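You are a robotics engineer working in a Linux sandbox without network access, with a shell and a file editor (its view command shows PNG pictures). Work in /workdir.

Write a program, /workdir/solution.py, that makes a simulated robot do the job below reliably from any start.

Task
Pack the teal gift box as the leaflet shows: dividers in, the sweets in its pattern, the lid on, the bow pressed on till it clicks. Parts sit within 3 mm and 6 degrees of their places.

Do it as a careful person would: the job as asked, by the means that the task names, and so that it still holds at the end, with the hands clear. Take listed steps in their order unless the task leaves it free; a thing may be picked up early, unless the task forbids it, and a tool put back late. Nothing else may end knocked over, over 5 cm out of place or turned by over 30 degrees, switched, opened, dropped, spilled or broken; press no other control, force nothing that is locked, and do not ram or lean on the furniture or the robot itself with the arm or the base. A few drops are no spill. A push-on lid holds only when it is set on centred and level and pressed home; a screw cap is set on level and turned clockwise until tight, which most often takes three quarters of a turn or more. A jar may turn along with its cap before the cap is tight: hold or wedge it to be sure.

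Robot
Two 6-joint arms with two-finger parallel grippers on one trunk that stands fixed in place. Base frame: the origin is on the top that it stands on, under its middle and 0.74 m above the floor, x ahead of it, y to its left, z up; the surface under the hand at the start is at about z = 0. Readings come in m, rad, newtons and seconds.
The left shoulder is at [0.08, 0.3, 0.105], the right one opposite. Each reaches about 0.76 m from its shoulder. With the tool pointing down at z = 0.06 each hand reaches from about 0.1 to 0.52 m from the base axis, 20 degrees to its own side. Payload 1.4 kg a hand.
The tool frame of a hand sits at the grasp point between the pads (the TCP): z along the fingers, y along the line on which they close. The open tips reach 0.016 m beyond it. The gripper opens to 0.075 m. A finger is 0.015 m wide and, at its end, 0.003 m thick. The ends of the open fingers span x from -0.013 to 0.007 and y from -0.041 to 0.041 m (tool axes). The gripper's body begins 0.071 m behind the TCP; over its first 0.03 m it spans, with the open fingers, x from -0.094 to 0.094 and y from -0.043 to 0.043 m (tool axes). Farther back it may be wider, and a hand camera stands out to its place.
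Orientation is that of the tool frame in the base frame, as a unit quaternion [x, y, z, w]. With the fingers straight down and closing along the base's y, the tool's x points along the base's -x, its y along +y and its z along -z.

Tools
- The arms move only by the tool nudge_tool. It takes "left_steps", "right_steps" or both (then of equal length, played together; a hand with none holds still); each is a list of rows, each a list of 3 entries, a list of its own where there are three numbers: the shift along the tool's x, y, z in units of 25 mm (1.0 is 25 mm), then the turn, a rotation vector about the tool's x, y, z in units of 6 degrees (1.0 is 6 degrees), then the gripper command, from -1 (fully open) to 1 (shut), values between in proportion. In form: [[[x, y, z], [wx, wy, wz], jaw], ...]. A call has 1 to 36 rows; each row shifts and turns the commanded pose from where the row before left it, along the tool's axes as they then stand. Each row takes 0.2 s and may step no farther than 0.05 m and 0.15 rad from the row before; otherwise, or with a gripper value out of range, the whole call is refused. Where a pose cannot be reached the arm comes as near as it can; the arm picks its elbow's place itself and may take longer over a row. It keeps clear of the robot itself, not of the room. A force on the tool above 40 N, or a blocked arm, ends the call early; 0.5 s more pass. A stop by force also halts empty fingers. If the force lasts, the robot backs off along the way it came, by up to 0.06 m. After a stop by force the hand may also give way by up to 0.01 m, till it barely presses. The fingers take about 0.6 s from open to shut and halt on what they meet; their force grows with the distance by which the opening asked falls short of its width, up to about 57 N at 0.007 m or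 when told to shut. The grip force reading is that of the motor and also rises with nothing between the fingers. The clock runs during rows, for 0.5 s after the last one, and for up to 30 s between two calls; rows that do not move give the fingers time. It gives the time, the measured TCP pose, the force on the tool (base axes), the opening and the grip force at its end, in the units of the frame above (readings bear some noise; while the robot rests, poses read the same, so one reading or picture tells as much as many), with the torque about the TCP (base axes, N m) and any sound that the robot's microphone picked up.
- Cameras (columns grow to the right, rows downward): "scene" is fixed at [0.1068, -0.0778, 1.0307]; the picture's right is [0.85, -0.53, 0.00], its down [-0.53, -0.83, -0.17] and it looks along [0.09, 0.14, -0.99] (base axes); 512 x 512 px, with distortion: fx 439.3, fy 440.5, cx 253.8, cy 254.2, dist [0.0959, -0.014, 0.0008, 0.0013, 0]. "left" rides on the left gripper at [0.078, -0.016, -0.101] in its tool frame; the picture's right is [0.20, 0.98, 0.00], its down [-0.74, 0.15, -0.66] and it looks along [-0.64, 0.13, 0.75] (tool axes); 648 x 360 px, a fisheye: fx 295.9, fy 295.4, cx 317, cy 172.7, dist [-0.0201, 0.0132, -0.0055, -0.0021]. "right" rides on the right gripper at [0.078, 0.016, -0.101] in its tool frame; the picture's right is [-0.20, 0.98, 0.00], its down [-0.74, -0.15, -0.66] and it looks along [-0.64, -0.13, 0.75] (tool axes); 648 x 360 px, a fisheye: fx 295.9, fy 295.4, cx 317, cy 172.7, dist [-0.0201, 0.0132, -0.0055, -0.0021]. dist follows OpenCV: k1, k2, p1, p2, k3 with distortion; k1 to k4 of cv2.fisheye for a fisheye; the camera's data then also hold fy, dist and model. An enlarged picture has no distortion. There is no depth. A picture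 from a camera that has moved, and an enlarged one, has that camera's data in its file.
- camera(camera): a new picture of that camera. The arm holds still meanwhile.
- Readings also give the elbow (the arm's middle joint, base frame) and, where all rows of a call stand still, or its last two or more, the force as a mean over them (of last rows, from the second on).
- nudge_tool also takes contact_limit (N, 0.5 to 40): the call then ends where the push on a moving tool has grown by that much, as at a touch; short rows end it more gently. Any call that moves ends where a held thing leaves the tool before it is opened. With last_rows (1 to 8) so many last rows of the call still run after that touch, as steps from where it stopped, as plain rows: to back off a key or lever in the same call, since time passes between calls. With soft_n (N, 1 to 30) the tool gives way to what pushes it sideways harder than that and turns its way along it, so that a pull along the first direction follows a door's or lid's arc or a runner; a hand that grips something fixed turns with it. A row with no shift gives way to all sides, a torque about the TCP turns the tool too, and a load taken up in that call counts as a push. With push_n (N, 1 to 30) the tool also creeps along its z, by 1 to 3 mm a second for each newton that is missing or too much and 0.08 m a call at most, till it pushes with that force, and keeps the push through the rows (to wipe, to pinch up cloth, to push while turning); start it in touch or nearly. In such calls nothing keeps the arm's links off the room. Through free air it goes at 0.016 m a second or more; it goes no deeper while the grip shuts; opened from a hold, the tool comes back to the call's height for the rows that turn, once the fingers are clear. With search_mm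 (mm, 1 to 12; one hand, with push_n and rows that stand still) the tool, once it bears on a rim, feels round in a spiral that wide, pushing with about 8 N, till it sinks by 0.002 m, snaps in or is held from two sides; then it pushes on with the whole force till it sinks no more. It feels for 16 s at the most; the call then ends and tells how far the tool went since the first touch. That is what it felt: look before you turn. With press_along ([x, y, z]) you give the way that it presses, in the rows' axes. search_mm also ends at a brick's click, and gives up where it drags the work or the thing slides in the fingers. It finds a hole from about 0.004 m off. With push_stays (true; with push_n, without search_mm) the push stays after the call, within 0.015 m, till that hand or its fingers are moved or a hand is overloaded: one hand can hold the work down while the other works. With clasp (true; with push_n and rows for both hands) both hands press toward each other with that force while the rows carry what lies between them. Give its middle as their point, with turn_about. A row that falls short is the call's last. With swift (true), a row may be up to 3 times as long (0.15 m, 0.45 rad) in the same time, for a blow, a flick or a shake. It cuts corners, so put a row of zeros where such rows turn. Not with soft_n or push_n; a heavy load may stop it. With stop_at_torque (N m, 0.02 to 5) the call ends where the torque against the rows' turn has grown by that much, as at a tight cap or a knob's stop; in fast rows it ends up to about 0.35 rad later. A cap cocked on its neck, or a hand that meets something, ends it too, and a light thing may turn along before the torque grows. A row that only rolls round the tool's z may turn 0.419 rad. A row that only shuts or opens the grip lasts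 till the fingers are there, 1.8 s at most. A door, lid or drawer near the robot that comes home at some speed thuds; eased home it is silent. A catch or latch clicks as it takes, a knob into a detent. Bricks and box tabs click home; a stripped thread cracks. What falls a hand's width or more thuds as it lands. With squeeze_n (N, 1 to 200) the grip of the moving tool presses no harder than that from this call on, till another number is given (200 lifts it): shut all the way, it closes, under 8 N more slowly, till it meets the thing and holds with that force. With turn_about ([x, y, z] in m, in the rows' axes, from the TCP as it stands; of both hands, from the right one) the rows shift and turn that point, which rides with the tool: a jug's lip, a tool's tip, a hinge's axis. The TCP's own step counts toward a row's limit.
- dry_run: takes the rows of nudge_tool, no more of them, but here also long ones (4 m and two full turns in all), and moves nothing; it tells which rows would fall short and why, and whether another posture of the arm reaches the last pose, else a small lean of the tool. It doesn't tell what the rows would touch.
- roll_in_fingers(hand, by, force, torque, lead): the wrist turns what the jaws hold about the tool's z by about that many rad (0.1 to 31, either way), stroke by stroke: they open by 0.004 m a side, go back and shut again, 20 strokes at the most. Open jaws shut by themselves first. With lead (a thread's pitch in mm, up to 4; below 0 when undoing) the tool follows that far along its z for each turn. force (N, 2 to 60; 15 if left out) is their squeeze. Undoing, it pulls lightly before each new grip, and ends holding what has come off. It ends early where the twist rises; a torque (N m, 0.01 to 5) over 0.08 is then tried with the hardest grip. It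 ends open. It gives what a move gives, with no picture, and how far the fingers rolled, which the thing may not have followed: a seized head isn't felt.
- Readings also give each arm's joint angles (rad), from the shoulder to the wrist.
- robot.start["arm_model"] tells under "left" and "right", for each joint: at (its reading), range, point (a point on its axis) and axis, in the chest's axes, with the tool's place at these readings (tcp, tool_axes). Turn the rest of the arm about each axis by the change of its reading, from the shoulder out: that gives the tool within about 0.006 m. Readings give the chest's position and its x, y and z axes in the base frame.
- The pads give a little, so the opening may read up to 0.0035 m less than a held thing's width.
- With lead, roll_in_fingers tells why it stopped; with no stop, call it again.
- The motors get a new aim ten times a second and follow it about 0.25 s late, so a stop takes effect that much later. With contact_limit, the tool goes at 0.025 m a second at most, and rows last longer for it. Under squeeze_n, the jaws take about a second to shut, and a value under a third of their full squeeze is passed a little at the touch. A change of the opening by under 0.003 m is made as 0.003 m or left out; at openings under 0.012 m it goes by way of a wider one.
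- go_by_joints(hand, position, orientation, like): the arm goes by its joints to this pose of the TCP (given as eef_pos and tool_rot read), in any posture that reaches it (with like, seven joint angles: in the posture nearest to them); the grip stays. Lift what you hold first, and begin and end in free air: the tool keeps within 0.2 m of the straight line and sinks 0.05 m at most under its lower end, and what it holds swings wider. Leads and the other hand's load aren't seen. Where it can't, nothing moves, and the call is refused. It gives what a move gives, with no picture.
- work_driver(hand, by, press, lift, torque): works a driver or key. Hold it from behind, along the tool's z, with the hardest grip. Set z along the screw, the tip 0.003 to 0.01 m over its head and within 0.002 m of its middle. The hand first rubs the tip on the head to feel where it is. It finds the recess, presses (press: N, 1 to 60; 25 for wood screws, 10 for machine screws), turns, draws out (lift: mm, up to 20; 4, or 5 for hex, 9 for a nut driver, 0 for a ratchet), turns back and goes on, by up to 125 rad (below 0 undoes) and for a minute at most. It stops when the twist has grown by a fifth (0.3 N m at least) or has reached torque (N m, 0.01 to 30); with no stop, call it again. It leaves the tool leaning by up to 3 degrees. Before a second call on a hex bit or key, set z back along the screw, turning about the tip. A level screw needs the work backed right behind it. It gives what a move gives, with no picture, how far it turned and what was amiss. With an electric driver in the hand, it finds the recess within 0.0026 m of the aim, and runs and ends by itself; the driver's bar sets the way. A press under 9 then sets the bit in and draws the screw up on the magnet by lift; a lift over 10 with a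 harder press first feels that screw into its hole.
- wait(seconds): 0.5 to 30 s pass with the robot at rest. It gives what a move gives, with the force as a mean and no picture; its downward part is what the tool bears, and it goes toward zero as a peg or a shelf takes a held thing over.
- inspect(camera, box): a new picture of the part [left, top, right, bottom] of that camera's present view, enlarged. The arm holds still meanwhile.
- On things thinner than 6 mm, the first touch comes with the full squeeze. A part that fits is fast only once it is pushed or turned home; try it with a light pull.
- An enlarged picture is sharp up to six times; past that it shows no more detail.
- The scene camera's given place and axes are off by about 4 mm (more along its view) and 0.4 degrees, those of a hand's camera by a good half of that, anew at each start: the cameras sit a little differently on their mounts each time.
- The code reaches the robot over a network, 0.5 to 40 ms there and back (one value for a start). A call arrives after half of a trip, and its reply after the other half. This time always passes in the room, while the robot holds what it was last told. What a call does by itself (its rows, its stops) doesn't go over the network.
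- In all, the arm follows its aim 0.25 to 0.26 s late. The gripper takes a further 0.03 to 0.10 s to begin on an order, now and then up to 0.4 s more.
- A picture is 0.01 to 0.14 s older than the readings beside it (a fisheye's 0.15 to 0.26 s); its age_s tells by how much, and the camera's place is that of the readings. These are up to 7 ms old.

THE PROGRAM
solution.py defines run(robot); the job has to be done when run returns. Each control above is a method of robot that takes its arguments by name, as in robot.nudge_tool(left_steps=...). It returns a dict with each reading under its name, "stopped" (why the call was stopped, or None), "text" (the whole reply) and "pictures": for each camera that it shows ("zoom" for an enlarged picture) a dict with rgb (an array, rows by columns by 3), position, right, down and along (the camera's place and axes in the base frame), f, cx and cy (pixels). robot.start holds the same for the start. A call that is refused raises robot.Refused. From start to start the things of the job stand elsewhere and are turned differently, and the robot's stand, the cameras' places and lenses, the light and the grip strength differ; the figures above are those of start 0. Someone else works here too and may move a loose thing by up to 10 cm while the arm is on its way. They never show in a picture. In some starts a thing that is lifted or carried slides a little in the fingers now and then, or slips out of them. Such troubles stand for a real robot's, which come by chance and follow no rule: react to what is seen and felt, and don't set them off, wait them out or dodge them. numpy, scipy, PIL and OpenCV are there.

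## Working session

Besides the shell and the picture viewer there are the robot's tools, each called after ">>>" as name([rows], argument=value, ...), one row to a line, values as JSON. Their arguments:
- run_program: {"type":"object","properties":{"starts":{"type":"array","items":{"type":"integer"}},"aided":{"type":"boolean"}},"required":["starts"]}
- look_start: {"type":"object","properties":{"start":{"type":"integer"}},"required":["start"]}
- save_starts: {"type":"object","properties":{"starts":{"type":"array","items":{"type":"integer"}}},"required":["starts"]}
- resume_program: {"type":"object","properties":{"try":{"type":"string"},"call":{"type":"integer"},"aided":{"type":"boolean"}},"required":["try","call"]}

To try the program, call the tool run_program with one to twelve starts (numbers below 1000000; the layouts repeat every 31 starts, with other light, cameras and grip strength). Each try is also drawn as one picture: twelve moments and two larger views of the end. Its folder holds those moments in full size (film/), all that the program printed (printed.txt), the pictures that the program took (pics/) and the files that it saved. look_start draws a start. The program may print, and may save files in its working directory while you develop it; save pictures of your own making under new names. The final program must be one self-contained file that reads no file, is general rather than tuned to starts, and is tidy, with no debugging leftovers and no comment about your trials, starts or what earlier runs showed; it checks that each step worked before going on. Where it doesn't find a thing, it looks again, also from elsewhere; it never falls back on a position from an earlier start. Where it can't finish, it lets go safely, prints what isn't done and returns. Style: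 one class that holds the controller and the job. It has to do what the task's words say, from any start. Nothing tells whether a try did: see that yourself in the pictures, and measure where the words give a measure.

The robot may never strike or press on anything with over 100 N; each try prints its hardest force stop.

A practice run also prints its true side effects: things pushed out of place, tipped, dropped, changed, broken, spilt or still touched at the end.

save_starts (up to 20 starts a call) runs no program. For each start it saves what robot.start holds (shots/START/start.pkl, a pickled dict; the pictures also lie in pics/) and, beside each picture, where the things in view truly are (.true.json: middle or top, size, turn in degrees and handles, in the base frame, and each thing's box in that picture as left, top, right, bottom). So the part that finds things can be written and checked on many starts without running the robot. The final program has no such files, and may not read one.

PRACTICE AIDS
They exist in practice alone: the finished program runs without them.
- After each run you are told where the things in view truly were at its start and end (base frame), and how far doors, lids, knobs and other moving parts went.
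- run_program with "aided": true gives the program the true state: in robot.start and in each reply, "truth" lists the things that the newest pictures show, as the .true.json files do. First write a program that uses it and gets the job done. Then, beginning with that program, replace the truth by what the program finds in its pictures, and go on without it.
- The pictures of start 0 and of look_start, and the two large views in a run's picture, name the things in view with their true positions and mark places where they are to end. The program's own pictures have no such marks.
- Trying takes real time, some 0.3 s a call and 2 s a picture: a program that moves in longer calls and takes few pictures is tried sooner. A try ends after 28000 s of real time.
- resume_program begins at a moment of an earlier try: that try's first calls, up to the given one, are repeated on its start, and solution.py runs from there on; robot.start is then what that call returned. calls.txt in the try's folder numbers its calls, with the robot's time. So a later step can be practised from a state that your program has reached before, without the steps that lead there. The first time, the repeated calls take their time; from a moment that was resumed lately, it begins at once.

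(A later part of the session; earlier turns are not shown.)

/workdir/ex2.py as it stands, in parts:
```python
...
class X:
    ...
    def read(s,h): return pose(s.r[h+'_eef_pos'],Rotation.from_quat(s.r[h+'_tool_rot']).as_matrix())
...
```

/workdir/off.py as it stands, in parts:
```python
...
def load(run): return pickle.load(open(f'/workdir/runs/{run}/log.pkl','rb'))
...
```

```bash
cd /workdir && cat src/g_job.py
```

```text
    # ------------------------------------------------------------ finding things

    def view_pose(self, hand, point, roll=0.0, height=0.09, nearest=0.0):
        """A pose within reach from which the hand's camera sees a point, or None."""
        facing = self.facing(hand, point)
        for back in np.arange(nearest, 0.3, 0.02):
            for lean in (0, 12 * DEG, 24 * DEG):
                yaw = facing + roll * max(0, 1 - back / 0.12)
                spot = point[:2] - back * np.array([np.cos(facing), np.sin(facing)])
                goal = pointing_down(np.r_[spot, height], yaw, lean)
                if self.strain(hand, goal, 0) < np.inf:
                    return goal
        return None

    def add_view(self, name, pictures):
        """Keeps pictures for the finders, masked where the robot is in the way or the view is flat."""
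        for picture in pictures:
            picture["hidden"] = shadow(picture, self.blockers(name))
        if name != "scene" or not self.views or self.views[-1].name != "scene":
            self.views.append(SimpleNamespace(name=name, pictures=[], gone=[]))
        self.views[-1].pictures += pictures
        self.views[-1].finds = {}

    def view_from_above(self, stance):
        """Takes enlarged pictures of the whole table, with the arms swung aside."""
        self.park(*HANDS, stance=stance)
        lens = self.robot.start["pictures"]["scene"]
        table = np.stack(np.meshgrid(np.linspace(0.08, 0.52, 12), np.linspace(-0.52, 0.58, 28), 0), -1)
        pixels = project(lens, apply(inv(self.camera("scene")), table.reshape(-1, 3)))
        size = int(0.36 * lens["rgb"].shape[0])
        corners = itertools.product(np.linspace(0, lens["rgb"].shape[0] - size, 3).astype(int), repeat=2)
        self.add_view("scene", [self.picture("scene", np.r_[corner, np.add(corner, size)].tolist()) for corner in corners
                                if (np.abs(pixels - corner - size / 2).max(1) < 0.42 * size).any()])

    def view_from_hand(self, hand):
        """Takes pictures of the table with a free hand's camera, from several places."""
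        if hand == self.holder:
            return
        self.park(*set(HANDS) - {hand})
        self.set_jaw(hand, FULL_OPENING)
        foot = self.arms[hand].chain["points"][0]
        for radius, facing, yaw in ((0.15, 15, 40), (0.3, 10, 45), (0.3, 0, 0), (0.34, -30, -20),
                                    (0.34, -55, -55), (0.19, -45, -45), (0.17, 0, 0)):
            facing, yaw = np.sign(foot[1]) * DEG * np.array([facing, yaw])
            spot = foot[:2] + radius * np.array([np.cos(facing), np.sin(facing)])
            if self.go(hand, pointing_down(np.r_[spot, 0.135], yaw)):
                self.add_view(hand, [self.picture(hand)])

    def forget_views(self):
        self.views, self.looks = [], 0

    def finds(self, finder, name):
        """What the present views show of this name, less what has been taken since."""
        found = []
        for view in self.views:
            if finder not in view.finds:
                for picture in view.pictures * (view.name == "scene"):
                    picture["camera"] = self.camera("scene")
                view.finds[finder] = finder(view.pictures)
            for T in view.finds[finder][name]:
                if all(norm(gap(T, other)[:2]) > 0.018 for other in found + view.gone):
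                    found.append(T)
        return found

    def search(self, finder, name, count=1, wanted=lambda T: True):
        """Finds things of a name, in ever more thorough looks over the table till there are that many."""
        looks = [(self.view_from_above, 1), (self.view_from_above, 2)] + [(self.view_from_hand, h) for h in HANDS]
        while True:
            found = list(filter(wanted, self.finds(finder, name)))
            self.note("search", name=name, looks=self.looks, found=np.array([T[:2, 3] * 1e3 for T in found]).round().tolist())  #dev
            if len(found) >= count or self.looks == len(looks):
                return found
            look, argument = looks[self.looks]
            look(argument)
            self.looks += 1

    def loose_parts(self, count):
        """Where parts of the present kind lie that are not yet packed."""
        def unpacked(T):
            x, y, _ = apply(inv(self.estimate("box")), T[:3, 3])
            if self.kind.shape is not SWEET:
                return abs(x) > 0.1 or abs(y) > 0.077
            return all(norm(place[:2, 3] - (x, y)) > 0.025 for kind, place in self.packed if kind.shape is SWEET)

        return self.search(self.kind.finder, self.kind.name, count, unpacked)

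    def locate_box(self):
        """Finds the box anew, wherever it is, and keeps its ends as they were."""
        self.forget_views()
        found = self.search(find_box, "box")
        if not found:
            raise Unfinished("the box is not to be found")
        yaw = yaw_of(self.estimate("box"))
        T = flat(*found[0][:2, 3], yaw + wrap(yaw_of(found[0]) - yaw, np.pi))
        self.assume("box", T, spread((10, 10, 0.3), (0.05, 0.05, 3)))
        self.sight("scene", [self.enlarged("scene", T[:3, 3], 0.16)], "box", *self.box_mark(), least=0.4)

    # ------------------------------------------------------------ close looks

    def wide_picture(self, hand):
        return self.picture(hand, [144, 0, 504, 360])

    def contents(self):
        """The solids that stand in the box, in its frame."""
        return [s for kind, place in self.packed for s in placed(place, kind.shape)]

    def box_mark(self):
        """The solids by which the box is measured, and their colour: its lid's stud once that is on."""
        for kind, place in self.packed:
            if kind.name == "lid":
                return placed(place, STUD), "gold"
        return BOX, "veiled teal" if self.kind.name == "lid" else "teal"

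    def sight_box(self, hand, wide):
        """Measures the box; if it is not quite where it was, then once more with more doubt."""
        solids, colour = self.box_mark()
        pictures = ([self.picture(hand), wide] if solids is BOX else
                    [self.enlarged(hand, apply(self.estimate("box"), UP * 0.05), 0.07)])
        sweets = [s for kind, place in self.packed if kind.shape is SWEET for s in placed(place, SWEET)]
        for shift, turn in ((0.2, 0.1), (6, 3)):
            self.doubt("box", spread((shift, shift, 0), (0, 0, turn)))
            if self.sight(hand, pictures, "box", solids, colour, sweets, least=0.5):
                return True
        return False

    def part_pose(self):
        return self.estimate("part") if self.holder is None else self.tool(self.holder) @ self.estimate("part")

    def sight_part(self, hand, wide=None, any_yaw=False):
        """Measures the part by each of its marks; the last mark decides whether it was seen."""
        for solids, colour, close in self.kind.marks:
            middle = apply(self.part_pose(), np.concatenate([s["corners"] for s in solids]).mean(0))
            picture = self.enlarged(hand, middle, 0.07) if close else wide or self.wide_picture(hand)
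            if any_yaw and self.kind.yaw_step and solids is self.kind.marks[-1][0]:
                self.find_yaw(hand, picture, solids, colour)
            seen = self.sight(hand, [picture], "part", solids, colour, BOX_WALLS + self.contents(), least=0.45)
        return seen

    def find_yaw(self, hand, picture, solids, colour):
        """Tries every yaw of the part, and starts its estimate anew from the best."""
        step, guess = self.kind.yaw_step, self.in_camera(hand, "part")
        doubt = self.covariance[SLOTS["part"], SLOTS["part"]] + spread(1.5, (0.3, 0.3, step / 2))
        doubt[:2, :2] = np.eye(2) * doubt[0, 0] * (1 if len(self.kind.marks) == 1 else 0.2)
        _, best = max((search_outline(picture, solids, colour, guess @ flat(0, 0, yaw * DEG), doubt,
                                      self.blockers(hand), 1000) for yaw in range(0, 180, step)), key=lambda pair: pair[0])
        T = self.camera(hand) @ best
        self.assume("part", flat(*T[:2, 3], yaw_of(T), self.estimate("part")[2, 3]), spread((2, 2, 0.5), (0.1, 0.1, 2)))

    def calibrate(self, hand):
        """Learns an arm's errors from its fingers and from views of the box."""
        views = [(0, FULL_OPENING), (-75 * DEG, 0.03), (75 * DEG, 0.055)]
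        for _ in range(6):
            self.park(*set(HANDS) - {hand})
            self.set_jaw(hand, views[0][1])
            self.go(hand, self.view_pose(hand, self.estimate("box")[:3, 3], views[0][0]))
            wide = self.wide_picture(hand)
            self.sight_fingers(hand, wide)
            if not self.sight_box(hand, wide):
                self.locate_box()
            elif views.pop(0) and not views:
                return

    # ------------------------------------------------------------ planning

    def strain(self, hand, T, clearance=0.04):
        """How awkward it is to hold the tool at a pose and this far above it; infinite if it cannot be."""
        chain = self.arms[hand].chain
        roll = abs(wrap(yaw_of(T) + np.pi - self.facing(hand, T[:3, 3])))
        posts = [(0, 0)] + [arm.chain["points"][0, :2] + (0.01, 0) for arm in self.arms.values()]
        space = norm(apply(T, HAND_RIM)[:, None, :2] - posts).min()
        if roll > 2.3 or space < 0.015 or norm(T[:2, 3] - chain["points"][0, :2]) > 0.62:
            return np.inf
        room = min(joint_room(chain, self.angles_for(hand, raised(T, h))) for h in {0, clearance})
        return np.inf if room < 0.06 else 6 * max(0, 0.25 - room) + 0.1 * roll + 30 * max(0, 0.065 - space)

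    def easiest(self, hand, T, turns, grasp):
        """Among the turned poses that are alike for a part, the easiest to reach, with its strain."""
        facing = self.facing(hand, T[:3, 3]) + np.pi
        options = sorted((T @ flat(0, 0, 2 * np.pi * k / turns) for k in range(turns)),
                         key=lambda option: abs(wrap(yaw_of(option @ grasp) - facing)))
        return min(((self.strain(hand, option @ grasp) + self.setbacks(hand, option @ grasp), option)
                    for option in options[:3]), key=lambda pair: pair[0])

    def setbacks(self, hand, T):
        """The cost of a tool pose near which tries have failed; the more alike, the higher."""
        steps = [(other == hand, gap(T, tried)) for other, tried in self.failures]
        return sum(1 + same * (1 + 2 * (norm(step[3:]) < 0.1)) for same, step in steps if norm(step[:2]) < 0.02)

    def ways(self, sources, goals):
        """For each source and goal, the easiest way to carry the part from the one to the other."""
        kind = self.kind
        ways = [[SimpleNamespace(cost=np.inf) for _ in goals] for _ in sources]
        for lean, hand, spin in itertools.product(np.radians([0, 10, 19, 27]), HANDS, kind.spins):
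            if max(way.cost for row in ways for way in row) < 1.5 * lean:
                break
            tips = pointing_down((kind.grasp[0] * MM, 0, kind.grasp[1] * MM), spin * DEG, lean)
            grasp = tips @ pose((0, 0, -FINGER_TIP))
            picks = [self.easiest(hand, T, kind.turns[0], grasp) for T in sources]
            puts = [self.easiest(hand, T, kind.turns[1], grasp) for T in goals]
            for (i, pick), (j, put) in itertools.product(enumerate(picks), enumerate(puts)):
                cost = pick[0] + put[0] + 1.5 * lean + 2 * norm(gap(pick[1], put[1])[3:]) * (kind.name == "lid")
                if cost < ways[i][j].cost:
                    ways[i][j] = SimpleNamespace(cost=cost, hand=hand, grasp=grasp, source=pick[1], goal=put[1], index=j)
        return ways

    def choose(self, sources, places):
        """The way to the first place that can be served, with the parts shared out best; None if none can."""
        ways = self.ways(sources, [self.estimate("box") @ place for place in places])
        costs = np.minimum([[way.cost for way in row] for row in ways], 100)
        pairs = [(j, i) for i, j in zip(*optimize.linear_sum_assignment(costs)) if costs[i, j] < 100]
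        return ways[min(pairs)[1]][min(pairs)[0]] if pairs else None

    # ------------------------------------------------------------ taking and placing

    def settle(self, hand, aim, hover, look, tolerance):
        """Hovers over the pose that aim gives, looking and correcting till the tool is right above it."""
        for attempt in range(6):
            if not (self.go(hand, raised(aim(), hover * MM)) and look()):
                return False
            miss = gap(raised(aim(), hover * MM), self.tool(hand))
            error = norm(miss[:2]) / MM + self.kind.radius * norm(miss[3:]) + 0.2 * abs(miss[2]) / MM
            self.note("settle", miss=np.r_[miss[:3] * 1e3, miss[3:] / DEG], error=error)  #dev
            if error < tolerance * (1 + 0.2 * attempt):
                return True
        return False

    def stand_off(self, hand, T, back, up):
        """Moves to a look at where the tool is to go, from behind and above as far as there is room."""
        for shift in (back, back / 2, 0):
            goal = moved(T, shift * flat(0, 0, yaw_of(T))[:3, 0] + up * UP)
            if self.strain(hand, goal, 0) < (np.inf if shift == 0 else 1.2):
                return self.go(hand, goal)
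        return self.go(hand, raised(T, 0.04))

    def spot(self, way):
        """Looks from a distance whether the part is where it was found, and how it lies."""
        self.park(*set(HANDS) - {way.hand})
        self.assume("part", way.source, self.kind.found_within)
        self.set_jaw(way.hand, FULL_OPENING)
        return self.stand_off(way.hand, way.source @ way.grasp, 0.04, 0.045) and self.sight_part(way.hand, any_yaw=True)

    def holds(self, hand):
        return max(0.3, self.kind.width - 5) < self.opening(hand) / MM < self.kind.width + 10

    def take(self, way):
        """Picks the part up; tells whether it is in the hand."""
        hand, kind = way.hand, self.kind
        self.park(*set(HANDS) - {hand})
        self.assume("part", way.source, kind.found_within / 2)
        self.set_jaw(hand, kind.opening * MM)

        def aim():
            return self.estimate("part") @ way.grasp

        if not self.settle(hand, aim, kind.top - kind.grasp[1] + 9, lambda: self.sight_part(hand), 1.8):
            return False
        if self.glide(hand, aim()):
            self.note("down", miss=gap(aim(), self.tool(hand))[:3] * 1e3, part=self.estimate("part"), F=self.reading[hand + "_force"])  #dev
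            self.grip(hand, 0, squeeze_n=kind.squeeze)
            held = inv(self.tool(hand)) @ self.estimate("part")
            turn = pose(turn=(0, rotvec(held @ way.grasp)[1], 0)) @ inv(way.grasp)
            middle = apply(held, (0, 0, kind.grasp[1] * MM)) * (1, 0, 1)
            self.assume("part", pose(middle, turn[:3, :3]) @ pose((0, 0, -kind.grasp[1] * MM)), kind.slides_within / 9)
            self.holder, self.origin = hand, self.arms[hand].aim
            self.note("grip", opening=self.opening(hand) * 1e3, F=self.reading[hand + "_grip_force"], held=self.estimate("part") @ way.grasp)  #dev
            if self.holds(hand) and self.rise(hand) and self.holds(hand):
                return True
        self.release(hand)
        return False

    def rise(self, hand):
        return self.glide(hand, raised(self.tool(hand, self.arms[hand].aim), 0.03))

    def release(self, hand):
        """Lets go and draws the hand straight up; the part is then looked for where it was left."""
        self.assume("part", self.part_pose(), spread(1.5, (0.3, 1, 1)))
        self.holder = None
        self.grip(hand, self.kind.parting * MM, squeeze_n=200)
        self.rise(hand)

    def put_back(self):
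        """Sets what a hand still holds down where it was taken from, and lets go."""
        hand = self.holder
        if hand and self.holds(hand):
            self.go(hand, raised(self.tool(hand, self.origin), 0.03))
            self.glide(hand, self.tool(hand, self.origin))
        if hand:
            self.release(hand)

    def sight_held(self, hand, wide):
        """Measures how the part sits in the fingers, allowing ever more for a slide."""
        for allowance in (0.3, 12):
            self.doubt("part", allowance * self.kind.slides_within)
            if self.holds(hand) and self.sight_part(hand, wide):
                return True
        return False

    def put(self, hand, place):
        """Sets the held part down at a place that is given in the box's frame; tells whether it did."""
        kind, sighted = self.kind, SimpleNamespace(box=True)

        def aim():
            return self.estimate("box") @ place @ inv(self.estimate("part"))

        def look():
            wide = self.wide_picture(hand)
            sighted.box = self.sight_box(hand, wide)
            return sighted.box and self.sight_held(hand, wide)

        for _ in range(3):
            place = inv(self.estimate("box")) @ self.easiest(
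                hand, self.estimate("box") @ place, kind.turns[1], inv(self.estimate("part")))[1]
            if (self.stand_off(hand, aim(), 0.02, (kind.entry + 12) * MM) and look()
                    and self.settle(hand, aim, kind.entry, look, 1.0)):
                break
            self.failures.append((hand, aim()))
            if not self.holds(hand):
                return False
            if not sighted.box:
                self.locate_box()
        else:
            return False
        self.note("held", held=self.estimate("part"), opening=self.opening(hand) * 1e3)  #dev
        self.clicked = False
        self.glide(hand, raised(aim(), -0.5 * MM), 0.004)
        self.note("down", miss=gap(aim(), self.tool(hand))[:3] * 1e3, F=self.reading[hand + "_force"])  #dev
        if kind.press:
            self.press(hand, kind.press, **({"search_mm": 4} if kind.name == "bow" else {}))
            self.note("pressed", miss=gap(aim(), self.tool(hand))[:3] * 1e3, F=self.reading[hand + "_force"], clicked=self.clicked)  #dev
        self.release(hand)
        return True

    def check(self, hand, place):
        """Looks at the part that was just set down: None if it is not seen, else whether it sits well."""
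        self.set_jaw(hand, FULL_OPENING if self.kind.name == "bow" else 0.06)
        self.go(hand, self.tool(hand))
        wide = self.wide_picture(hand)
        if self.kind.shape is SWEET:
            self.assume("part", flat(*self.estimate("part")[:2, 3], 0, FLOOR), spread((2, 2, 0.3), 0.1))
        if self.kind.name != "bow":
            self.sight_box(hand, wide)
        if not self.sight_part(hand, wide):
            return None
        miss = step_of(inv(self.estimate("box") @ place) @ self.estimate("part"))
        tilt = np.arccos(min(1.0, self.estimate("part")[2, 2]))
        self.note("check", miss=miss[:3] * 1e3, tilt=tilt / DEG)  #dev
        return norm(miss[:2]) < 2.2 * MM and abs(miss[2]) + self.kind.radius * MM * tilt < 3.0 * MM

    def fetch(self, sources, places):
        """Picks up one of the parts; gives the hand and the index of its place, or None if that fails."""
        way = self.choose(sources, places) if sources else None
        if way is None:
            return None
        found, index = way.source, way.index
        self.note("plan", kind=self.kind.name, hand=way.hand, cost=way.cost, grasp=way.grasp, source=way.source, index=index)  #dev
        if self.spot(way):
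            way = self.choose([self.estimate("part")], [places[index]]) or way
            if self.take(way):
                for view in self.views:
                    view.gone.append(found)
                return way.hand, index
        self.failures.append((way.hand, way.source @ way.grasp))
        return None

    def pack_all(self, kind):
        """Brings a part of this kind to each of its places."""
        self.kind, self.failures = kind, []
        places, astray = list(kind.places), []
        for _ in range(2 * len(places) + 4):
            fetched = self.fetch(astray or self.loose_parts(len(places)), places)
            astray = []
            if fetched and self.put(fetched[0], places[fetched[1]]):
                hand, index = fetched
                sits = self.check(hand, places[index])
                if sits is not False:
                    self.packed.append((kind, inv(self.estimate("box")) @ self.estimate("part")))
                    places.pop(index)
                    if not places:
                        return
                    continue
                astray = [self.estimate("part")]
            else:
                self.note("failed", fetched=fetched)  #dev
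                self.put_back()
                self.forget_views()
        raise Unfinished(f"{len(places)} of the {kind.name} parts could not be placed")

    def pack(self):
        self.locate_box()
        for hand in HANDS[::-1]:
            self.calibrate(hand)
        for kind in STEPS:
            self.pack_all(kind)
        self.park(*HANDS)
```

```bash
cd /workdir && cat dev.py off.py build.py lg.sh ed.py mont.py lay.py && ls runs && ls runs/017*
```

```text
import pickle,time,traceback
np.set_printoptions(precision=1,suppress=True,linewidth=200)
NOTES=[];LOG=[]
class Rec:
    def __init__(s,robot):
        s._r=robot;s.start=robot.start;s.Refused=robot.Refused;s.calls=[];s.truth={};s._keep('start',{},robot.start)
    def _keep(s,name,k,r):
        t=r.get('text','')
        if 'sound' in t or 'hear' in t: LOG.append('%d SOUND %s'%(len(s.calls),[l for l in t.split('\n') if 'sound' in l or 'hear' in l]))
        d={a:b for a,b in r.items() if a!='pictures'}
        for c,p in r.get('pictures',{}).items(): p['id']='%03d_%s'%(len(s.calls),c)
        d['pictures']={c:{a:b for a,b in p.items() if a!='rgb'} for c,p in r.get('pictures',{}).items()}
        s.calls.append((name,k,d));s.last=r
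    def __getattr__(s,name):
        f=getattr(s._r,name)
        def g(**k):
            r=f(**k);s._keep(name,k,r);return r
        return g
def _note(self,tag,**k):
    n=len(self.robot.calls)-1;line=''
    if 'pictures' in k: k['pictures']=[p['id'] for p in k['pictures']]
    if tag=='fit':
        f=k['fit'];d=step_of(inv(k['guess'])@f['pose']);f.pop('miss',None)
        line='%s %s share %.2f n %d d %s %s sd %s'%(k['colour'],k['pictures'][0],f['share'],f['count'],d[:3]*1e3,d[3:]/DEG,np.sqrt(np.diag(k['prior']))[:3]*1e3)
        k['solids']=[s['corners'].astype(np.float32) for s in k['solids']];k['blockers']=[s['corners'].astype(np.float32) for s in k['blockers']]
    else: line=' '.join('%s=%s'%(a,('%s %s'%(b[:3,3]*1e3,rotvec(b)/DEG) if getattr(b,'shape',0)==(4,4) else round(float(b),3) if isinstance(b,(float,np.floating)) else b)) for a,b in k.items())
    k['box']=self.estimate('box') if 'box' in self.anchors else None
    if tag=='check' and 'truth' in self.robot.last:
        tr=self.robot.last['truth'];b=[t for t in tr if 'box' in t['name']]
        if b:
            B=flat(*b[0]['centre'][:2],b[0]['yaw']*DEG)
            if abs(wrap(yaw_of(B)-yaw_of(k['box'])))>2: B=B@flat(0,0,np.pi)
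            e=apply(inv(k['box']),self.estimate('part')[:3,3]);L=[apply(inv(B),t['centre']) for t in tr if self.kind.name in t['name']]
            if L: line+=' est %s true %s'%(e*1e3,min(L,key=lambda x:norm(x-e))*1e3)
    NOTES.append((n,tag,k));LOG.append('%d t%.0f %s %s'%(n,self.reading['t'],tag,line))
GiftBoxPacker.note=_note
def run(robot):
    rec=Rec(robot);t=time.time();p=None
    try:
        p=GiftBoxPacker(rec);(experiment if 'experiment' in globals() else GiftBoxPacker.pack)(p)
    except Exception: print(traceback.format_exc()[-120:]);LOG.append(traceback.format_exc())
    if type(robot).__name__!='Fake':
        pickle.dump((rec.calls,NOTES,p and p.state),open('log.pkl','wb'));open('log.txt','w').write('\n'.join(LOG)+'\n')
    print('real %.0f s cpu %.0f'%(time.time()-t,time.process_time()))
    return p
import pickle,cv2,sys,json,glob,numpy as np
from mont import *
exec(open('/workdir/solution.py').read())
class Fake:
    replay=1
    class Refused(Exception): pass
    def __init__(s,start): s.start=start
def packer(i): return GiftBoxPacker(Rec(Fake(pickle.load(open(f'/workdir/shots/{i}/start.pkl','rb')))))
def load(run): return pickle.load(open(f'/workdir/runs/{run}/log.pkl','rb'))
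def picfile(run,calls,id):
    ids=['%03d_%s'%(i,c) for i,x in enumerate(calls) for c in sorted(x[2]['pictures'])]
    fs=sorted(glob.glob(f'/workdir/runs/{run}/pics/*.png'),key=lambda f:(int(f.split('/')[-1].split('_')[0]),f))
    assert len(fs)==len(ids),(len(fs),len(ids))
    return fs[ids.index(id)]
def pic(run,calls,id,shift=True):
    n,c=id.split('_');p=dict(calls[int(n)][2]['pictures'][c]);p['rgb']=cv2.imread(picfile(run,calls,id))[...,::-1].copy()
    if shift: p['cx']-=.5;p['cy']-=.5
    return p
def overlay(p,T,solids,blockers=(),im=None,col=(0,255,0),s=1):
    if im is None: im=cv2.resize(bright(p['rgb'][...,::-1]),None,fx=s,fy=s,interpolation=cv2.INTER_CUBIC)
    P,N=outline(p,T,solids,blockers)
    for u in project(p,apply(T,P)): cv2.circle(im,tuple(np.round(((u+.5)*s-.5)*16).astype(int).tolist()),14,col,-1,cv2.LINE_AA,4)
    return im
def showfits(run,ns,name='a',cols=3,size=640,which=-1):
    calls,notes,_=load(run);ims={}
    for n,tag,k in notes:
        if tag=='fit' and n in ns:
            id=k['pictures'][which];p=pic(run,calls,id);S=[solid(c) for c in k['solids']];B=[solid(c) for c in k['blockers']]
            im=overlay(p,k['guess'],S,B,ims.get(id),(255,80,0));ims[id]=overlay(p,k['fit']['pose'],S,B,im)
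    for id,im in ims.items(): cv2.putText(im,id,(5,20),0,.7,(255,255,255),2)
    mont(list(ims.values()),name,cols,size)
def showpics(run,ns,name='a',cols=3,size=640):
    ims=[];calls=load(run)[0]
    for n in ns:
        for c in calls[n][2]['pictures']:
            im=bright(cv2.imread(picfile(run,calls,'%03d_%s'%(n,c))));cv2.putText(im,str(n),(5,20),0,.7,(255,255,255),2);ims.append(im)
    mont(ims,name,cols,size)
def jpic(run,id):
    p=json.load(open(f'/workdir/runs/{run}/pics/{id}.json'));p['rgb']=cv2.imread(f'/workdir/runs/{run}/pics/{id}.png')[...,::-1].copy();p['cx']-=.5;p['cy']-=.5;return p
def getfit(run,n,colour=None,i=-1):
    calls,notes,_=load(run);k=[k for m,tag,k in notes if m==n and tag=='fit' and colour in(None,k['colour'])][i]
    return k,[pic(run,calls,id) for id in k['pictures']],[solid(c) for c in k['solids']],[solid(c) for c in k['blockers']]
def zoomfit(run,n,colour=None,s=3,i=-1,T=None,S=None):
    k,P,S0,B=getfit(run,n,colour,i);p=P[-1];T=k['fit']['pose'] if T is None else T;S=S or S0
    im=overlay(p,T,S,B,s=s);u=project(p,apply(T,outline(p,T,S,B)[0]))
    if not len(u): return im
    c=(u.min(0)+u.max(0))/2;h=max(np.ptp(u,axis=0).max()/2+15,40)
    return cv2.getRectSubPix(im,(int(2*h*s),)*2,tuple((c*s).tolist()))
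import sys,glob
src=''.join(open(f).read() for f in sorted(glob.glob('/workdir/src/*.py')))
if sys.argv[1:]==['final']:
    src=''.join(l for l in src.splitlines(True) if '#dev' not in l)
else:
    src+=open('/workdir/dev.py').read()+''.join(open(f).read() for f in sys.argv[1:])
compile(src,'solution.py','exec');open('/workdir/solution.py','w').write(src);print(len(src.splitlines()),'lines')
#!/bin/bash
# lg.sh run from to : compact log
awk -v a=${2:-0} -v b=${3:-99999} '$1>=a && $1<=b' runs/$1/log.txt | sed -E 's/ sd \[.*//; s/[0-9]+_(zoom|left|right) //; s/ +/ /g; s/\[ /[/g; s/ \]/]/g' | grep -vE "${4:-NOTHING}" | cut -c1-${W:-200}
def sub(f,*pairs):
    f='/workdir/src/'+f if '/' not in f else f
    s=open(f).read()
    for a,b in zip(pairs[::2],pairs[1::2]):
        assert s.count(a)==1,(f,a,s.count(a));s=s.replace(a,b)
    open(f,'w').write(s)
def between(f,a,b,new):
    f='/workdir/src/'+f;s=open(f).read();i=s.index(a);j=s.index(b,i+1) if b else len(s);open(f,'w').write(s[:i]+new+s[j:])
import sys,cv2,pickle,numpy as np,glob
def mont(ims,name,cols=3,size=640):
    def fit(i):
        s=size/max(i.shape[:2]); i=cv2.resize(i,None,fx=s,fy=s,interpolation=cv2.INTER_AREA if s<1 else cv2.INTER_CUBIC)
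        o=np.zeros((size,size,3),np.uint8); o[:i.shape[0],:i.shape[1]]=i[:size,:size]; return o
    ims=[fit(i) for i in ims]
    while len(ims)%cols: ims.append(np.zeros_like(ims[0]))
    cv2.imwrite(f'/workdir/v/{name}.jpg',np.vstack([np.hstack(ims[k:k+cols]) for k in range(0,len(ims),cols)]),[1,92])
def bright(i,g=0.7): return (255*(i/255.)**g).astype(np.uint8)
import json,pickle,numpy as np,cv2
def things(i):
    T={}
    for c in ['scene','left','right']:
        for t in json.load(open(f'shots/{i}/pics/000_{c}.true.json'))['things']:
            T[(t['name'],tuple(t['centre']))]=t
    return list(T.values())
def sweets(i):
    S=[np.array(t['centre'][:2]) for t in things(i) if 'sweet' in t['name']]
    return np.array(S+[S[6]+S[8]-S[4],S[7]+S[8]-S[4]])
def cells(i):
    b=things(i)[0]; a=np.radians(b['yaw']); u=np.array([np.cos(a),np.sin(a)]); v=np.array([-u[1],u[0]])
    return np.array([np.array(b['centre'][:2])+0.047*(c-1.5)*u+0.047*(r-1)*v for r in range(3) for c in range(4)])
003_start2
004_start2
005_start2
006_start2
006_start33
007_start2
008_start2
009_start2
010_start31
010_start35
010_start38
010_start41
010_start46
010_start53
010_start55
010_start61
011_start31
011_start46
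012_start35
012_start38
012_start46
012_start53
013_start31
013_start38
014_start31
014_start38
015_start31
015_start38
016_start31
016_start38
017_start38
017_start46
runs/017_start38:
calls.txt
film
film.png
log.pkl
log.txt
pics
printed.txt
solution.py

runs/017_start46:
calls.txt
film
film.png
log.pkl
log.txt
pics
printed.txt
solution.py
```

```bash
cd /workdir && W=330 ./lg.sh 017_start38 0 999 ' fit | settle' | head -60; echo; W=300 ./lg.sh 017_start46 0 999 ' fit | settle| down' | head -120
```

```text
0 t0 search name=box looks=0 found=[]
9 t10 search name=box looks=1 found=[[220.0, 123.0]]
36 t92 search name=long looks=1 found=[[180.0, 365.0], [215.0, 368.0]]
36 t92 plan kind=long hand=left cost=0.417 grasp=[-35. 0. 22.8] [0. 180. 0.] source=[215.1 367.5 8.] [0. 0. 93.5] index=0
43 t108 down miss=[0.3 0.1 0.1] part=[214.2 370.9 8.] [0. 0. 93.4] F=[4.2, 2.4, 0.9]
44 t109 grip opening=1.9 F=55.7 held=[-0.1 0. 0.] [0. -0.2 0.]
61 t138 held held=[-35.2 0. 22.6] [0. 179.4 0.6] opening=1.9
62 t141 down miss=[0.8 -0.1 0.2] F=[-0.1, -0.3, 1.0]
67 t148 check miss=[0.4 0.1 0.7] tilt=0.126 est [0.4 -23.4 5.7] true [0.1 -22.6 14.]
67 t148 search name=long looks=1 found=[[180.0, 365.0]]
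67 t148 plan kind=long hand=left cost=1.433 grasp=[-35. 0. 22.8] [0. 180. 0.] source=[179.9 365. 8.] [0. 0. 93.6] index=0
71 t163 stopped text=t: 163.1
71 t163 failed fetched=None
71 t163 search name=long looks=0 found=[]
80 t174 search name=long looks=1 found=[[179.0, 365.0]]
80 t174 plan kind=long hand=left cost=1.862 grasp=[-35. 0. 22.8] [0. 180. 0.] source=[178.8 365.5 8.] [0. 0. -86.5] index=0
84 t191 stopped text=t: 191.0
84 t191 failed fetched=None
84 t191 search name=long looks=0 found=[]
93 t204 search name=long looks=1 found=[[178.0, 365.0]]
93 t204 plan kind=long hand=left cost=3.796 grasp=[-37.7 0. 22.6] [0. 170. 0.] source=[178.3 365.5 8.] [0. 0. 93.6] index=0
97 t219 stopped text=t: 218.7
97 t219 failed fetched=None
97 t219 search name=long looks=0 found=[]
106 t230 search name=long looks=1 found=[[178.0, 366.0]]
106 t230 plan kind=long hand=left cost=5.862 grasp=[-35. 0. 22.8] [0. 180. 0.] source=[178.5 365.5 8.] [0. 0. -86.4] index=0
110 t247 stopped text=t: 246.8
110 t247 failed fetched=None
110 t247 search name=long looks=0 found=[]
119 t260 search name=long looks=1 found=[[178.0, 365.0]]
119 t260 plan kind=long hand=left cost=6.029 grasp=[-40.1 0. 21.9] [0. 161. 0.] source=[178.2 365.5 8.] [0. 0. 93.7] index=0
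121 t272 stopped text=t: 271.6
121 t272 failed fetched=None
121 t272 search name=long looks=0 found=[]
130 t283 search name=long looks=1 found=[[178.0, 365.0]]
130 t283 plan kind=long hand=left cost=8.524 grasp=[-42.2 0. 21.1] [0. 153. 0.] source=[178.3 365.5 8.] [0. 0. 93.6] index=0
132 t296 stopped text=t: 295.6
132 t296 failed fetched=None
132 t296 search name=long looks=0 found=[]
141 t307 search name=long looks=1 found=[[178.0, 365.0]]
141 t307 plan kind=long hand=left cost=9.852 grasp=[-35. 0. 22.8] [0. 180. 0.] source=[178.5 365.5 8.] [0. 0. -86.5] index=0
145 t324 stopped text=t: 324.5
145 t324 failed fetched=None

0 t0 search name=box looks=0 found=[]
9 t10 search name=box looks=1 found=[[250.0, 174.0]]
36 t88 search name=long looks=1 found=[[151.0, 420.0], [186.0, 430.0]]
36 t88 plan kind=long hand=left cost=0.57 grasp=[-35. 0. 22.8] [0. 180. 0.] source=[151.4 420.3 8.] [0. 0. 102.3] index=0
37 t93 stopped text=t: 92.9
37 t93 failed fetched=None
37 t93 search name=long looks=0 found=[]
46 t104 search name=long looks=1 found=[[151.0, 421.0], [186.0, 429.0]]
46 t104 plan kind=long hand=left cost=0.234 grasp=[-35. 0. 22.8] [0. 180. 0.] source=[185.6 428.7 8.] [0. 0. 102.7] index=0
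55 t128 grip opening=2.0 F=54.1 held=[-0.1 0. 0.8] [0. -0.1 0.]
69 t153 held held=[-35.3 0.1 23.] [0.1 179. 0.9] opening=2.0
75 t162 check miss=[0.9 0.8 -0.6] tilt=0.253 est [0.9 -22.7 4.4] true [0.8 -24. 14.]
75 t162 search name=long looks=1 found=[[151.0, 421.0]]
75 t162 plan kind=long hand=left cost=3.242 grasp=[-37.7 0. 22.6] [0. 170. 0.] source=[151.3 421.1 8.] [0. 0. 102.5] index=0
84 t185 grip opening=2.0 F=53.2 held=[-0.1 0. -0.3] [0. 0. 0.]
95 t208 held held=[-33.9 -0. 28.2] [-0.2 -170.7 -0.6] opening=2.0
101 t217 check miss=[-0.5 0.5 0.6] tilt=0.367 est [-0.5 24. 5.6] true [-0.8 23. 14.]
101 t217 search name=short looks=1 found=[[220.0, 436.0], [254.0, 444.0], [288.0, 452.0]]
101 t217 plan kind=short hand=left cost=0.164 grasp=[-9. 0. 22.8] [0. 180. 0.] source=[219.8 436.4 8.] [0. 0. 102.4] index=0
112 t244 grip opening=2.0 F=54.3 held=[-0.4 0. -0.3] [0. -0.1 0.]
123 t262 held held=[-9.2 0.1 22.4] [0.2 179.3 0.7] opening=2.0
129 t271 check miss=[0.2 1.5 -0.9] tilt=0.592 est [-1.5 0.2 4.1] true [0. 0. 14.]
129 t271 search name=short looks=1 found=[[254.0, 444.0], [288.0, 452.0]]
129 t271 plan kind=short hand=left cost=0.151 grasp=[-9. 0. 22.8] [0. 180. 0.] source=[253.8 444.3 8.] [0. 0. 102.7] index=0
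136 t287 grip opening=2.0 F=53.5 held=[1. 0. -0.5] [0. 0. 0.]
147 t305 held held=[-8. -0. 22.] [0.2 179.4 0.7] opening=2.0
153 t314 check miss=[-1.1 -0.5 0.3] tilt=0.106 est [-46.5 -1.1 5.3] true [-46. 0.4 14.]
153 t314 search name=short looks=1 found=[[288.0, 452.0]]
153 t314 plan kind=short hand=left cost=0.192 grasp=[-9. 0. 22.8] [0. 180. 0.] source=[287.9 452.3 8.] [0. 0. 102.5] index=0
162 t333 grip opening=2.0 F=53.8 held=[-0.1 0. 1.] [0. 0.1 0.]
173 t352 held held=[-8.7 0. 23.7] [0.1 179.6 0.4] opening=2.0
179 t360 search name=chocolate looks=1 found=[[174.0, -165.0], [174.0, -106.0], [174.0, -46.0], [173.0, 14.0], [207.0, 412.0], [178.0, 382.0], [195.0, 469.0]]
179 t360 plan kind=chocolate hand=left cost=0.031 grasp=[-0. 0. 26.8] [0. 180. 0.] source=[173. 14.5 4.] [0. 0. -60.] index=0
185 t376 grip opening=32.4 F=2.6 held=[1.6 0. 1.2] [0. 0.4 0.]
198 t392 held held=[1. 0.3 28.] [-0.1 -180. -0.6] opening=32.4
205 t400 search name=chocolate looks=1 found=[[174.0, -165.0], [174.0, -106.0], [174.0, -46.0], [207.0, 412.0], [178.0, 382.0], [195.0, 469.0]]
205 t400 plan kind=chocolate hand=left cost=0.075 grasp=[-0. 0. 26.8] [0. 180. 0.] source=[207. 411.5 4.] [0. 0. 30.] index=0
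207 t407 failed fetched=None
207 t407 search name=chocolate looks=0 found=[]
215 t415 search name=chocolate looks=1 found=[[174.0, -165.0], [174.0, -46.0], [174.0, -106.0], [264.0, 380.0], [159.0, 353.0], [296.0, 390.0]]
215 t415 plan kind=chocolate hand=left cost=0.079 grasp=[-0. 0. 26.8] [0. 180. 0.] source=[296.1 389.9 4.] [0. 0. 30.] index=0
218 t427 failed fetched=None
218 t427 search name=chocolate looks=0 found=[]
226 t435 search name=chocolate looks=1 found=[[174.0, -165.0], [174.0, -105.0], [174.0, -46.0], [263.0, 380.0], [159.0, 353.0], [296.0, 391.0]]
226 t435 plan kind=chocolate hand=left cost=0.083 grasp=[-0. 0. 26.8] [0. 180. 0.] source=[173.5 -45.5 4.] [0. 0. -60.] index=0
233 t460 grip opening=31.7 F=6.7 held=[1.6 0. 1.1] [0. 0.4 0.]
250 t479 held held=[1.5 0.2 27.1] [0.4 178.8 0.7] opening=31.7
257 t487 search name=chocolate looks=1 found=[[174.0, -165.0], [174.0, -105.0], [263.0, 380.0], [159.0, 353.0], [296.0, 391.0]]
257 t487 plan kind=chocolate hand=left cost=0.25 grasp=[-0. 0. 26.8] [0. 180. 0.] source=[263. 380.5 4.] [0. 0. 30.] index=0
259 t495 failed fetched=None
259 t495 search name=chocolate looks=0 found=[]
267 t502 search name=chocolate looks=1 found=[[174.0, -165.0], [174.0, -105.0], [263.0, 380.0], [158.0, 357.0], [295.0, 392.0]]
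267 t502 plan kind=chocolate hand=left cost=0.667 grasp=[-2.7 0. 26.6] [0. 170. 0.] source=[174. -105. 4.] [0. 0. -60.] index=0
275 t529 grip opening=31.2 F=5.8 held=[0.7 0. 1.2] [0. 0.1 0.]
298 t562 held held=[2.6 -1.1 31.2] [-2.3 -173.3 -14.2] opening=29.8
305 t571 search name=chocolate looks=1 found=[[174.0, -165.0], [263.0, 380.0], [158.0, 357.0], [295.0, 392.0]]
305 t571 plan kind=chocolate hand=right cost=0.364 grasp=[-2.7 0. 26.6] [0. 170. 0.] source=[174. -165. 4.] [0. 0. 90.] index=0
314 t604 grip opening=31.6 F=6.7 held=[1.7 0. 0.2] [0. -0. 0.]
338 t640 held held=[2.3 -0.1 25.] [1.4 177.7 -0.5] opening=31.5
345 t649 search name=coconut looks=1 found=[[232.0, -103.0], [234.0, -165.0], [232.0, 16.0], [232.0, -44.0]]
345 t649 plan kind=coconut hand=left cost=0.036 grasp=[-0. 0. 26.8] [0. 180. 0.] source=[231.5 16.5 4.] [0. 0. -60.] index=0
354 t680 grip opening=31.1 F=6.6 held=[2.2 0. 1.1] [0. 0.2 0.]
355 t682 stopped text=t: 682.0
357 t685 failed fetched=None
357 t685 search name=coconut looks=0 found=[]
366 t696 search name=coconut looks=1 found=[[234.0, -164.0], [233.0, -104.0], [232.0, -44.0], [232.0, 19.0]]
366 t696 plan kind=coconut hand=left cost=0.291 grasp=[-0. 0. 26.8] [0. 180. 0.] source=[231.7 -43.5 4.] [0. 0. -30.] index=0
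373 t722 grip opening=26.5 F=2.3 held=[1.4 0. 2.4] [0. 0.2 0.]
387 t738 held held=[1.1 -0. 28.7] [5.6 177.8 1.] opening=26.5
394 t747 check miss=[-0.2 0.3 0.2] tilt=0.001 est [-23.7 47.3 5.2] true [-23.6 46.2 20.]
394 t747 search name=coconut looks=1 found=[[234.0, -164.0], [233.0, -104.0], [232.0, 19.0]]
394 t747 plan kind=coconut hand=left cost=0.293 grasp=[-2.7 0. 26.6] [0. 170. 0.] source=[233.3 -103.8 4.] [0. 0. -60.] index=0
400 t764 grip opening=31.2 F=5.2 held=[-0.1 0. 1.4] [0. 0.2 0.]
402 t769 stopped text=t: 769.0
402 t769 failed fetched=('left', 0)
404 t772 search name=coconut looks=0 found=[]
413 t784 search name=coconut looks=1 found=[[234.0, -164.0], [232.0, 19.0], [276.0, -180.0]]
413 t784 plan kind=coconut hand=left cost=2.654 grasp=[-5.1 0. 25.9] [0. 161. 0.] source=[234.3 -164.2 4.] [0. 0. -60.] index=0
421 t812 grip opening=26.9 F=5.4 held=[3. 0. 2.6] [0. 0.5 0.]
431 t827 held held=[6.3 0.1 28.7] [-0. -160.6 -0.] opening=26.9
438 t836 check miss=[1.2 -0.2 0.5] tilt=0.001 est [-69.3 -0.2 5.5] true [-69. -1.4 20.]
438 t836 search name=coconut looks=1 found=[[232.0, 19.0], [276.0, -180.0]]
438 t836 plan kind=coconut hand=right cost=1.306 grasp=[-2.7 0. 26.6] [0. 170. 0.] source=[231.5 19. 4.] [0. 0. 60.] index=0
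447 t869 grip opening=31.1 F=6.4 held=[0.2 0. 0.7] [0. 0.4 0.]
463 t893 failed fetched=('right', 0)
467 t904 search name=coconut looks=0 found=[]
476 t913 search name=coconut looks=1 found=[[276.0, -178.0], [233.0, 20.0]]
476 t913 plan kind=coconut hand=left cost=3.791 grasp=[-7.2 0. 25.1] [0. 153. 0.] source=[276. -178.5 4.] [0. 0. -60.] index=0
480 t934 failed fetched=None
480 t934 search name=coconut looks=0 found=[]
489 t946 search name=coconut looks=1 found=[[276.0, -179.0], [232.0, 20.0]]
489 t946 plan kind=coconut hand=left cost=5.122 grasp=[-0. 0. 26.8] [0. 180. 0.] source=[232. 20. 4.] [0. 0. -30.] index=0
496 t971 grip opening=26.3 F=7.4 held=[1.4 0. 1.6] [0. 0.3 0.]
505 t982 held held=[1.6 0.1 28.] [0. -179.8 0.1] opening=26.3
512 t991 check miss=[0.6 1.2 0.4] tilt=0.002 est [71.1 1.2 5.4] true [71. 0.5 20.]
512 t991 search name=coconut looks=1 found=[[276.0, -179.0]]
512 t991 plan kind=coconut hand=right cost=1.527 grasp=[-5.1 0. 25.9] [0. 161. 0.] source=[276. -179. 4.] [0. 0. 30.] index=0
516 t1010 failed fetched=None
516 t1010 search name=coconut looks=0 found=[]
525 t1018 search name=coconut looks=1 found=[[276.0, -176.0]]
525 t1018 plan kind=coconut hand=right cost=3.579 grasp=[-5.1 0. 25.9] [0. 161. 0.] source=[275.9 -176.3 4.] [0. 0. 0.] index=0
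529 t1033 failed fetched=None
529 t1033 search name=coconut looks=0 found=[]
537 t1040 search name=coconut looks=1 found=[[276.0, -178.0]]
537 t1040 plan kind=coconut hand=left cost=4.823 grasp=[-7.2 0. 25.1] [0. 153. 0.] source=[276. -178.5 4.] [-0. -0. -90.] index=0
541 t1060 failed fetched=None
541 t1060 search name=coconut looks=0 found=[]
550 t1074 search name=coconut looks=1 found=[[276.0, -176.0]]
550 t1074 plan kind=coconut hand=right cost=6.579 grasp=[-5.1 0. 25.9] [0. 161. 0.] source=[275.8 -176.3 4.] [0. 0. 60.] index=0
554 t1090 failed fetched=None
554 t1090 search name=coconut looks=0 found=[]
563 t1100 search name=coconut looks=1 found=[[276.0, -177.0]]
563 t1100 plan kind=coconut hand=left cost=7.853 grasp=[-7.2 0. 25.1] [0. 153. 0.] source=[275.6 -176.9 4.] [0. 0. -30.] index=0
567 t1120 failed fetched=None
```

```bash
cd /workdir && grep -A0 -n "stopped" runs/017_start38/log.txt | head -3 | cut -c1-300; cat > t.py <<'E'
exec(open('off.py').read())
for run,ns in (('017_start38',[68,69,70,71,84,97,110,121,132]),('017_start46',[37])):
    calls,notes,_=load(run)
    for n in ns:
        r=calls[n][2]
        if calls[n][0]=='nudge_tool':
            print(run,n,r['stopped'],r['left_eef_pos'],np.round(r['left_joint angles'],2).tolist())
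            print('   ',[l[:400] for l in r['text'].split('\n') if ': [' not in l and len(l)>30])
print(calls[0][2]['arm_model']['left'])
E
python t.py
```

```text
47:71 t163 stopped text=t: 163.1
--
62:84 t191 stopped text=t: 191.0
017_start38 68 None [0.2292, 0.3028, 0.0973] [-0.11, -0.25, 0.0, 2.15, 1.23, 1.56, 0.35]
    []
017_start38 69 None [0.1875, 0.3339, 0.0775] [-0.58, -0.52, 0.0, 2.4, 1.24, 1.55, 1.07]
    []
017_start38 71 None [0.1856, 0.3341, 0.0646] [-0.59, -0.52, 0.0, 2.45, 1.19, 1.55, 1.06]
    ["left hand out of reach, approached as far as the arm can: row 2 (row 2: the arm would meet the robot's body; short by 0.005 m and 0.0 rad)"]
017_start38 84 None [0.181, 0.4016, 0.0709] [-0.46, -0.55, 0.0, 2.44, 1.24, 1.55, -1.94]
    ["left hand out of reach, approached as far as the arm can: row 2 (row 2: the arm would meet the robot's body; short by 0.011 m and 0.0 rad)"]
017_start38 97 None [0.1885, 0.3298, 0.0673] [-0.35, -0.58, 0.0, 2.44, 1.22, 1.73, 1.3]
    ["left hand out of reach, approached as far as the arm can: row 2 (row 2: the arm would meet the robot's body; short by 0.006 m and 0.0 rad)"]
017_start38 110 None [0.1816, 0.4041, 0.0679] [-0.46, -0.54, 0.0, 2.44, 1.22, 1.56, -1.95]
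    ["left hand out of reach, approached as far as the arm can: row 2 (row 2: the arm would meet the robot's body; short by 0.007 m and 0.0 rad)"]
017_start38 121 None [0.184, 0.3234, 0.0831] [-0.12, -0.61, 0.0, 2.39, 1.33, 1.87, 1.52]
    ["left hand out of reach, approached as far as the arm can: row 13 (row 13: the arm would meet the robot's body; short by 0.006 m and 0.0 rad)"]
017_start38 132 None [0.1881, 0.3214, 0.0747] [0.1, -0.55, 0.0, 2.41, 1.35, 2.02, 1.78]
    ["left hand out of reach, approached as far as the arm can: row 16 (row 16: the arm would meet the robot's body; short by 0.003 m and 0.017 rad)"]
017_start46 37 stopped in row 17 (left hand): the arm was blocked (arm near the robot's body); the commanded pose is now the measured one [0.1572, 0.3616, 0.0906] [-0.89, -0.49, 0.0, 2.34, 1.34, 1.56, 0.92]
    ["stopped in row 17 (left hand): the arm was blocked (arm near the robot's body); the commanded pose is now the measured one"]
{'at': [0.00803, 0.44104, 0.0, 1.33675, 1.38597, 1.56312, 0.0103], 'range': [[-2.58309, 3.01942], [-1.53589, 2.05949], [0.0, 0.0], [0.03491, 3.05433], [-1.53589, 1.53589], [0.03491, 3.10669], [-2.05949, 2.05949]], 'point': [[0.06, 0.3, -0.0409], [0.08, 0.2998, 0.0], [0.08, 0.2998, 0.0], [0.1927, 0.2989, 0.2388], [0.4448, 0.2969, 0.2472], [0.4826, 0.2966, 0.1723], [0.4424, 0.2967, 0.1379]], 'axis': [[0.0, 0.0, -1.0], [0.008, 1.0, 0.0], [0.0, 0.0, 0.0], [0.008, 1.0, 0.0], [0.008, 1.0, 0.0], [0.9997, -0.008, -0.0221], [0.0222, 0.0076, 0.9997]], 'slides': [False, False, False, False, False, False, False], 'tcp': [0.3955, 0.2956, 0.0079], 'tool_axes': [[-0.9998, -0.0022, 0.0222], [-0.0024, 1.0, -0.0075], [-0.0222, -0.0076, -0.9997]]}
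```

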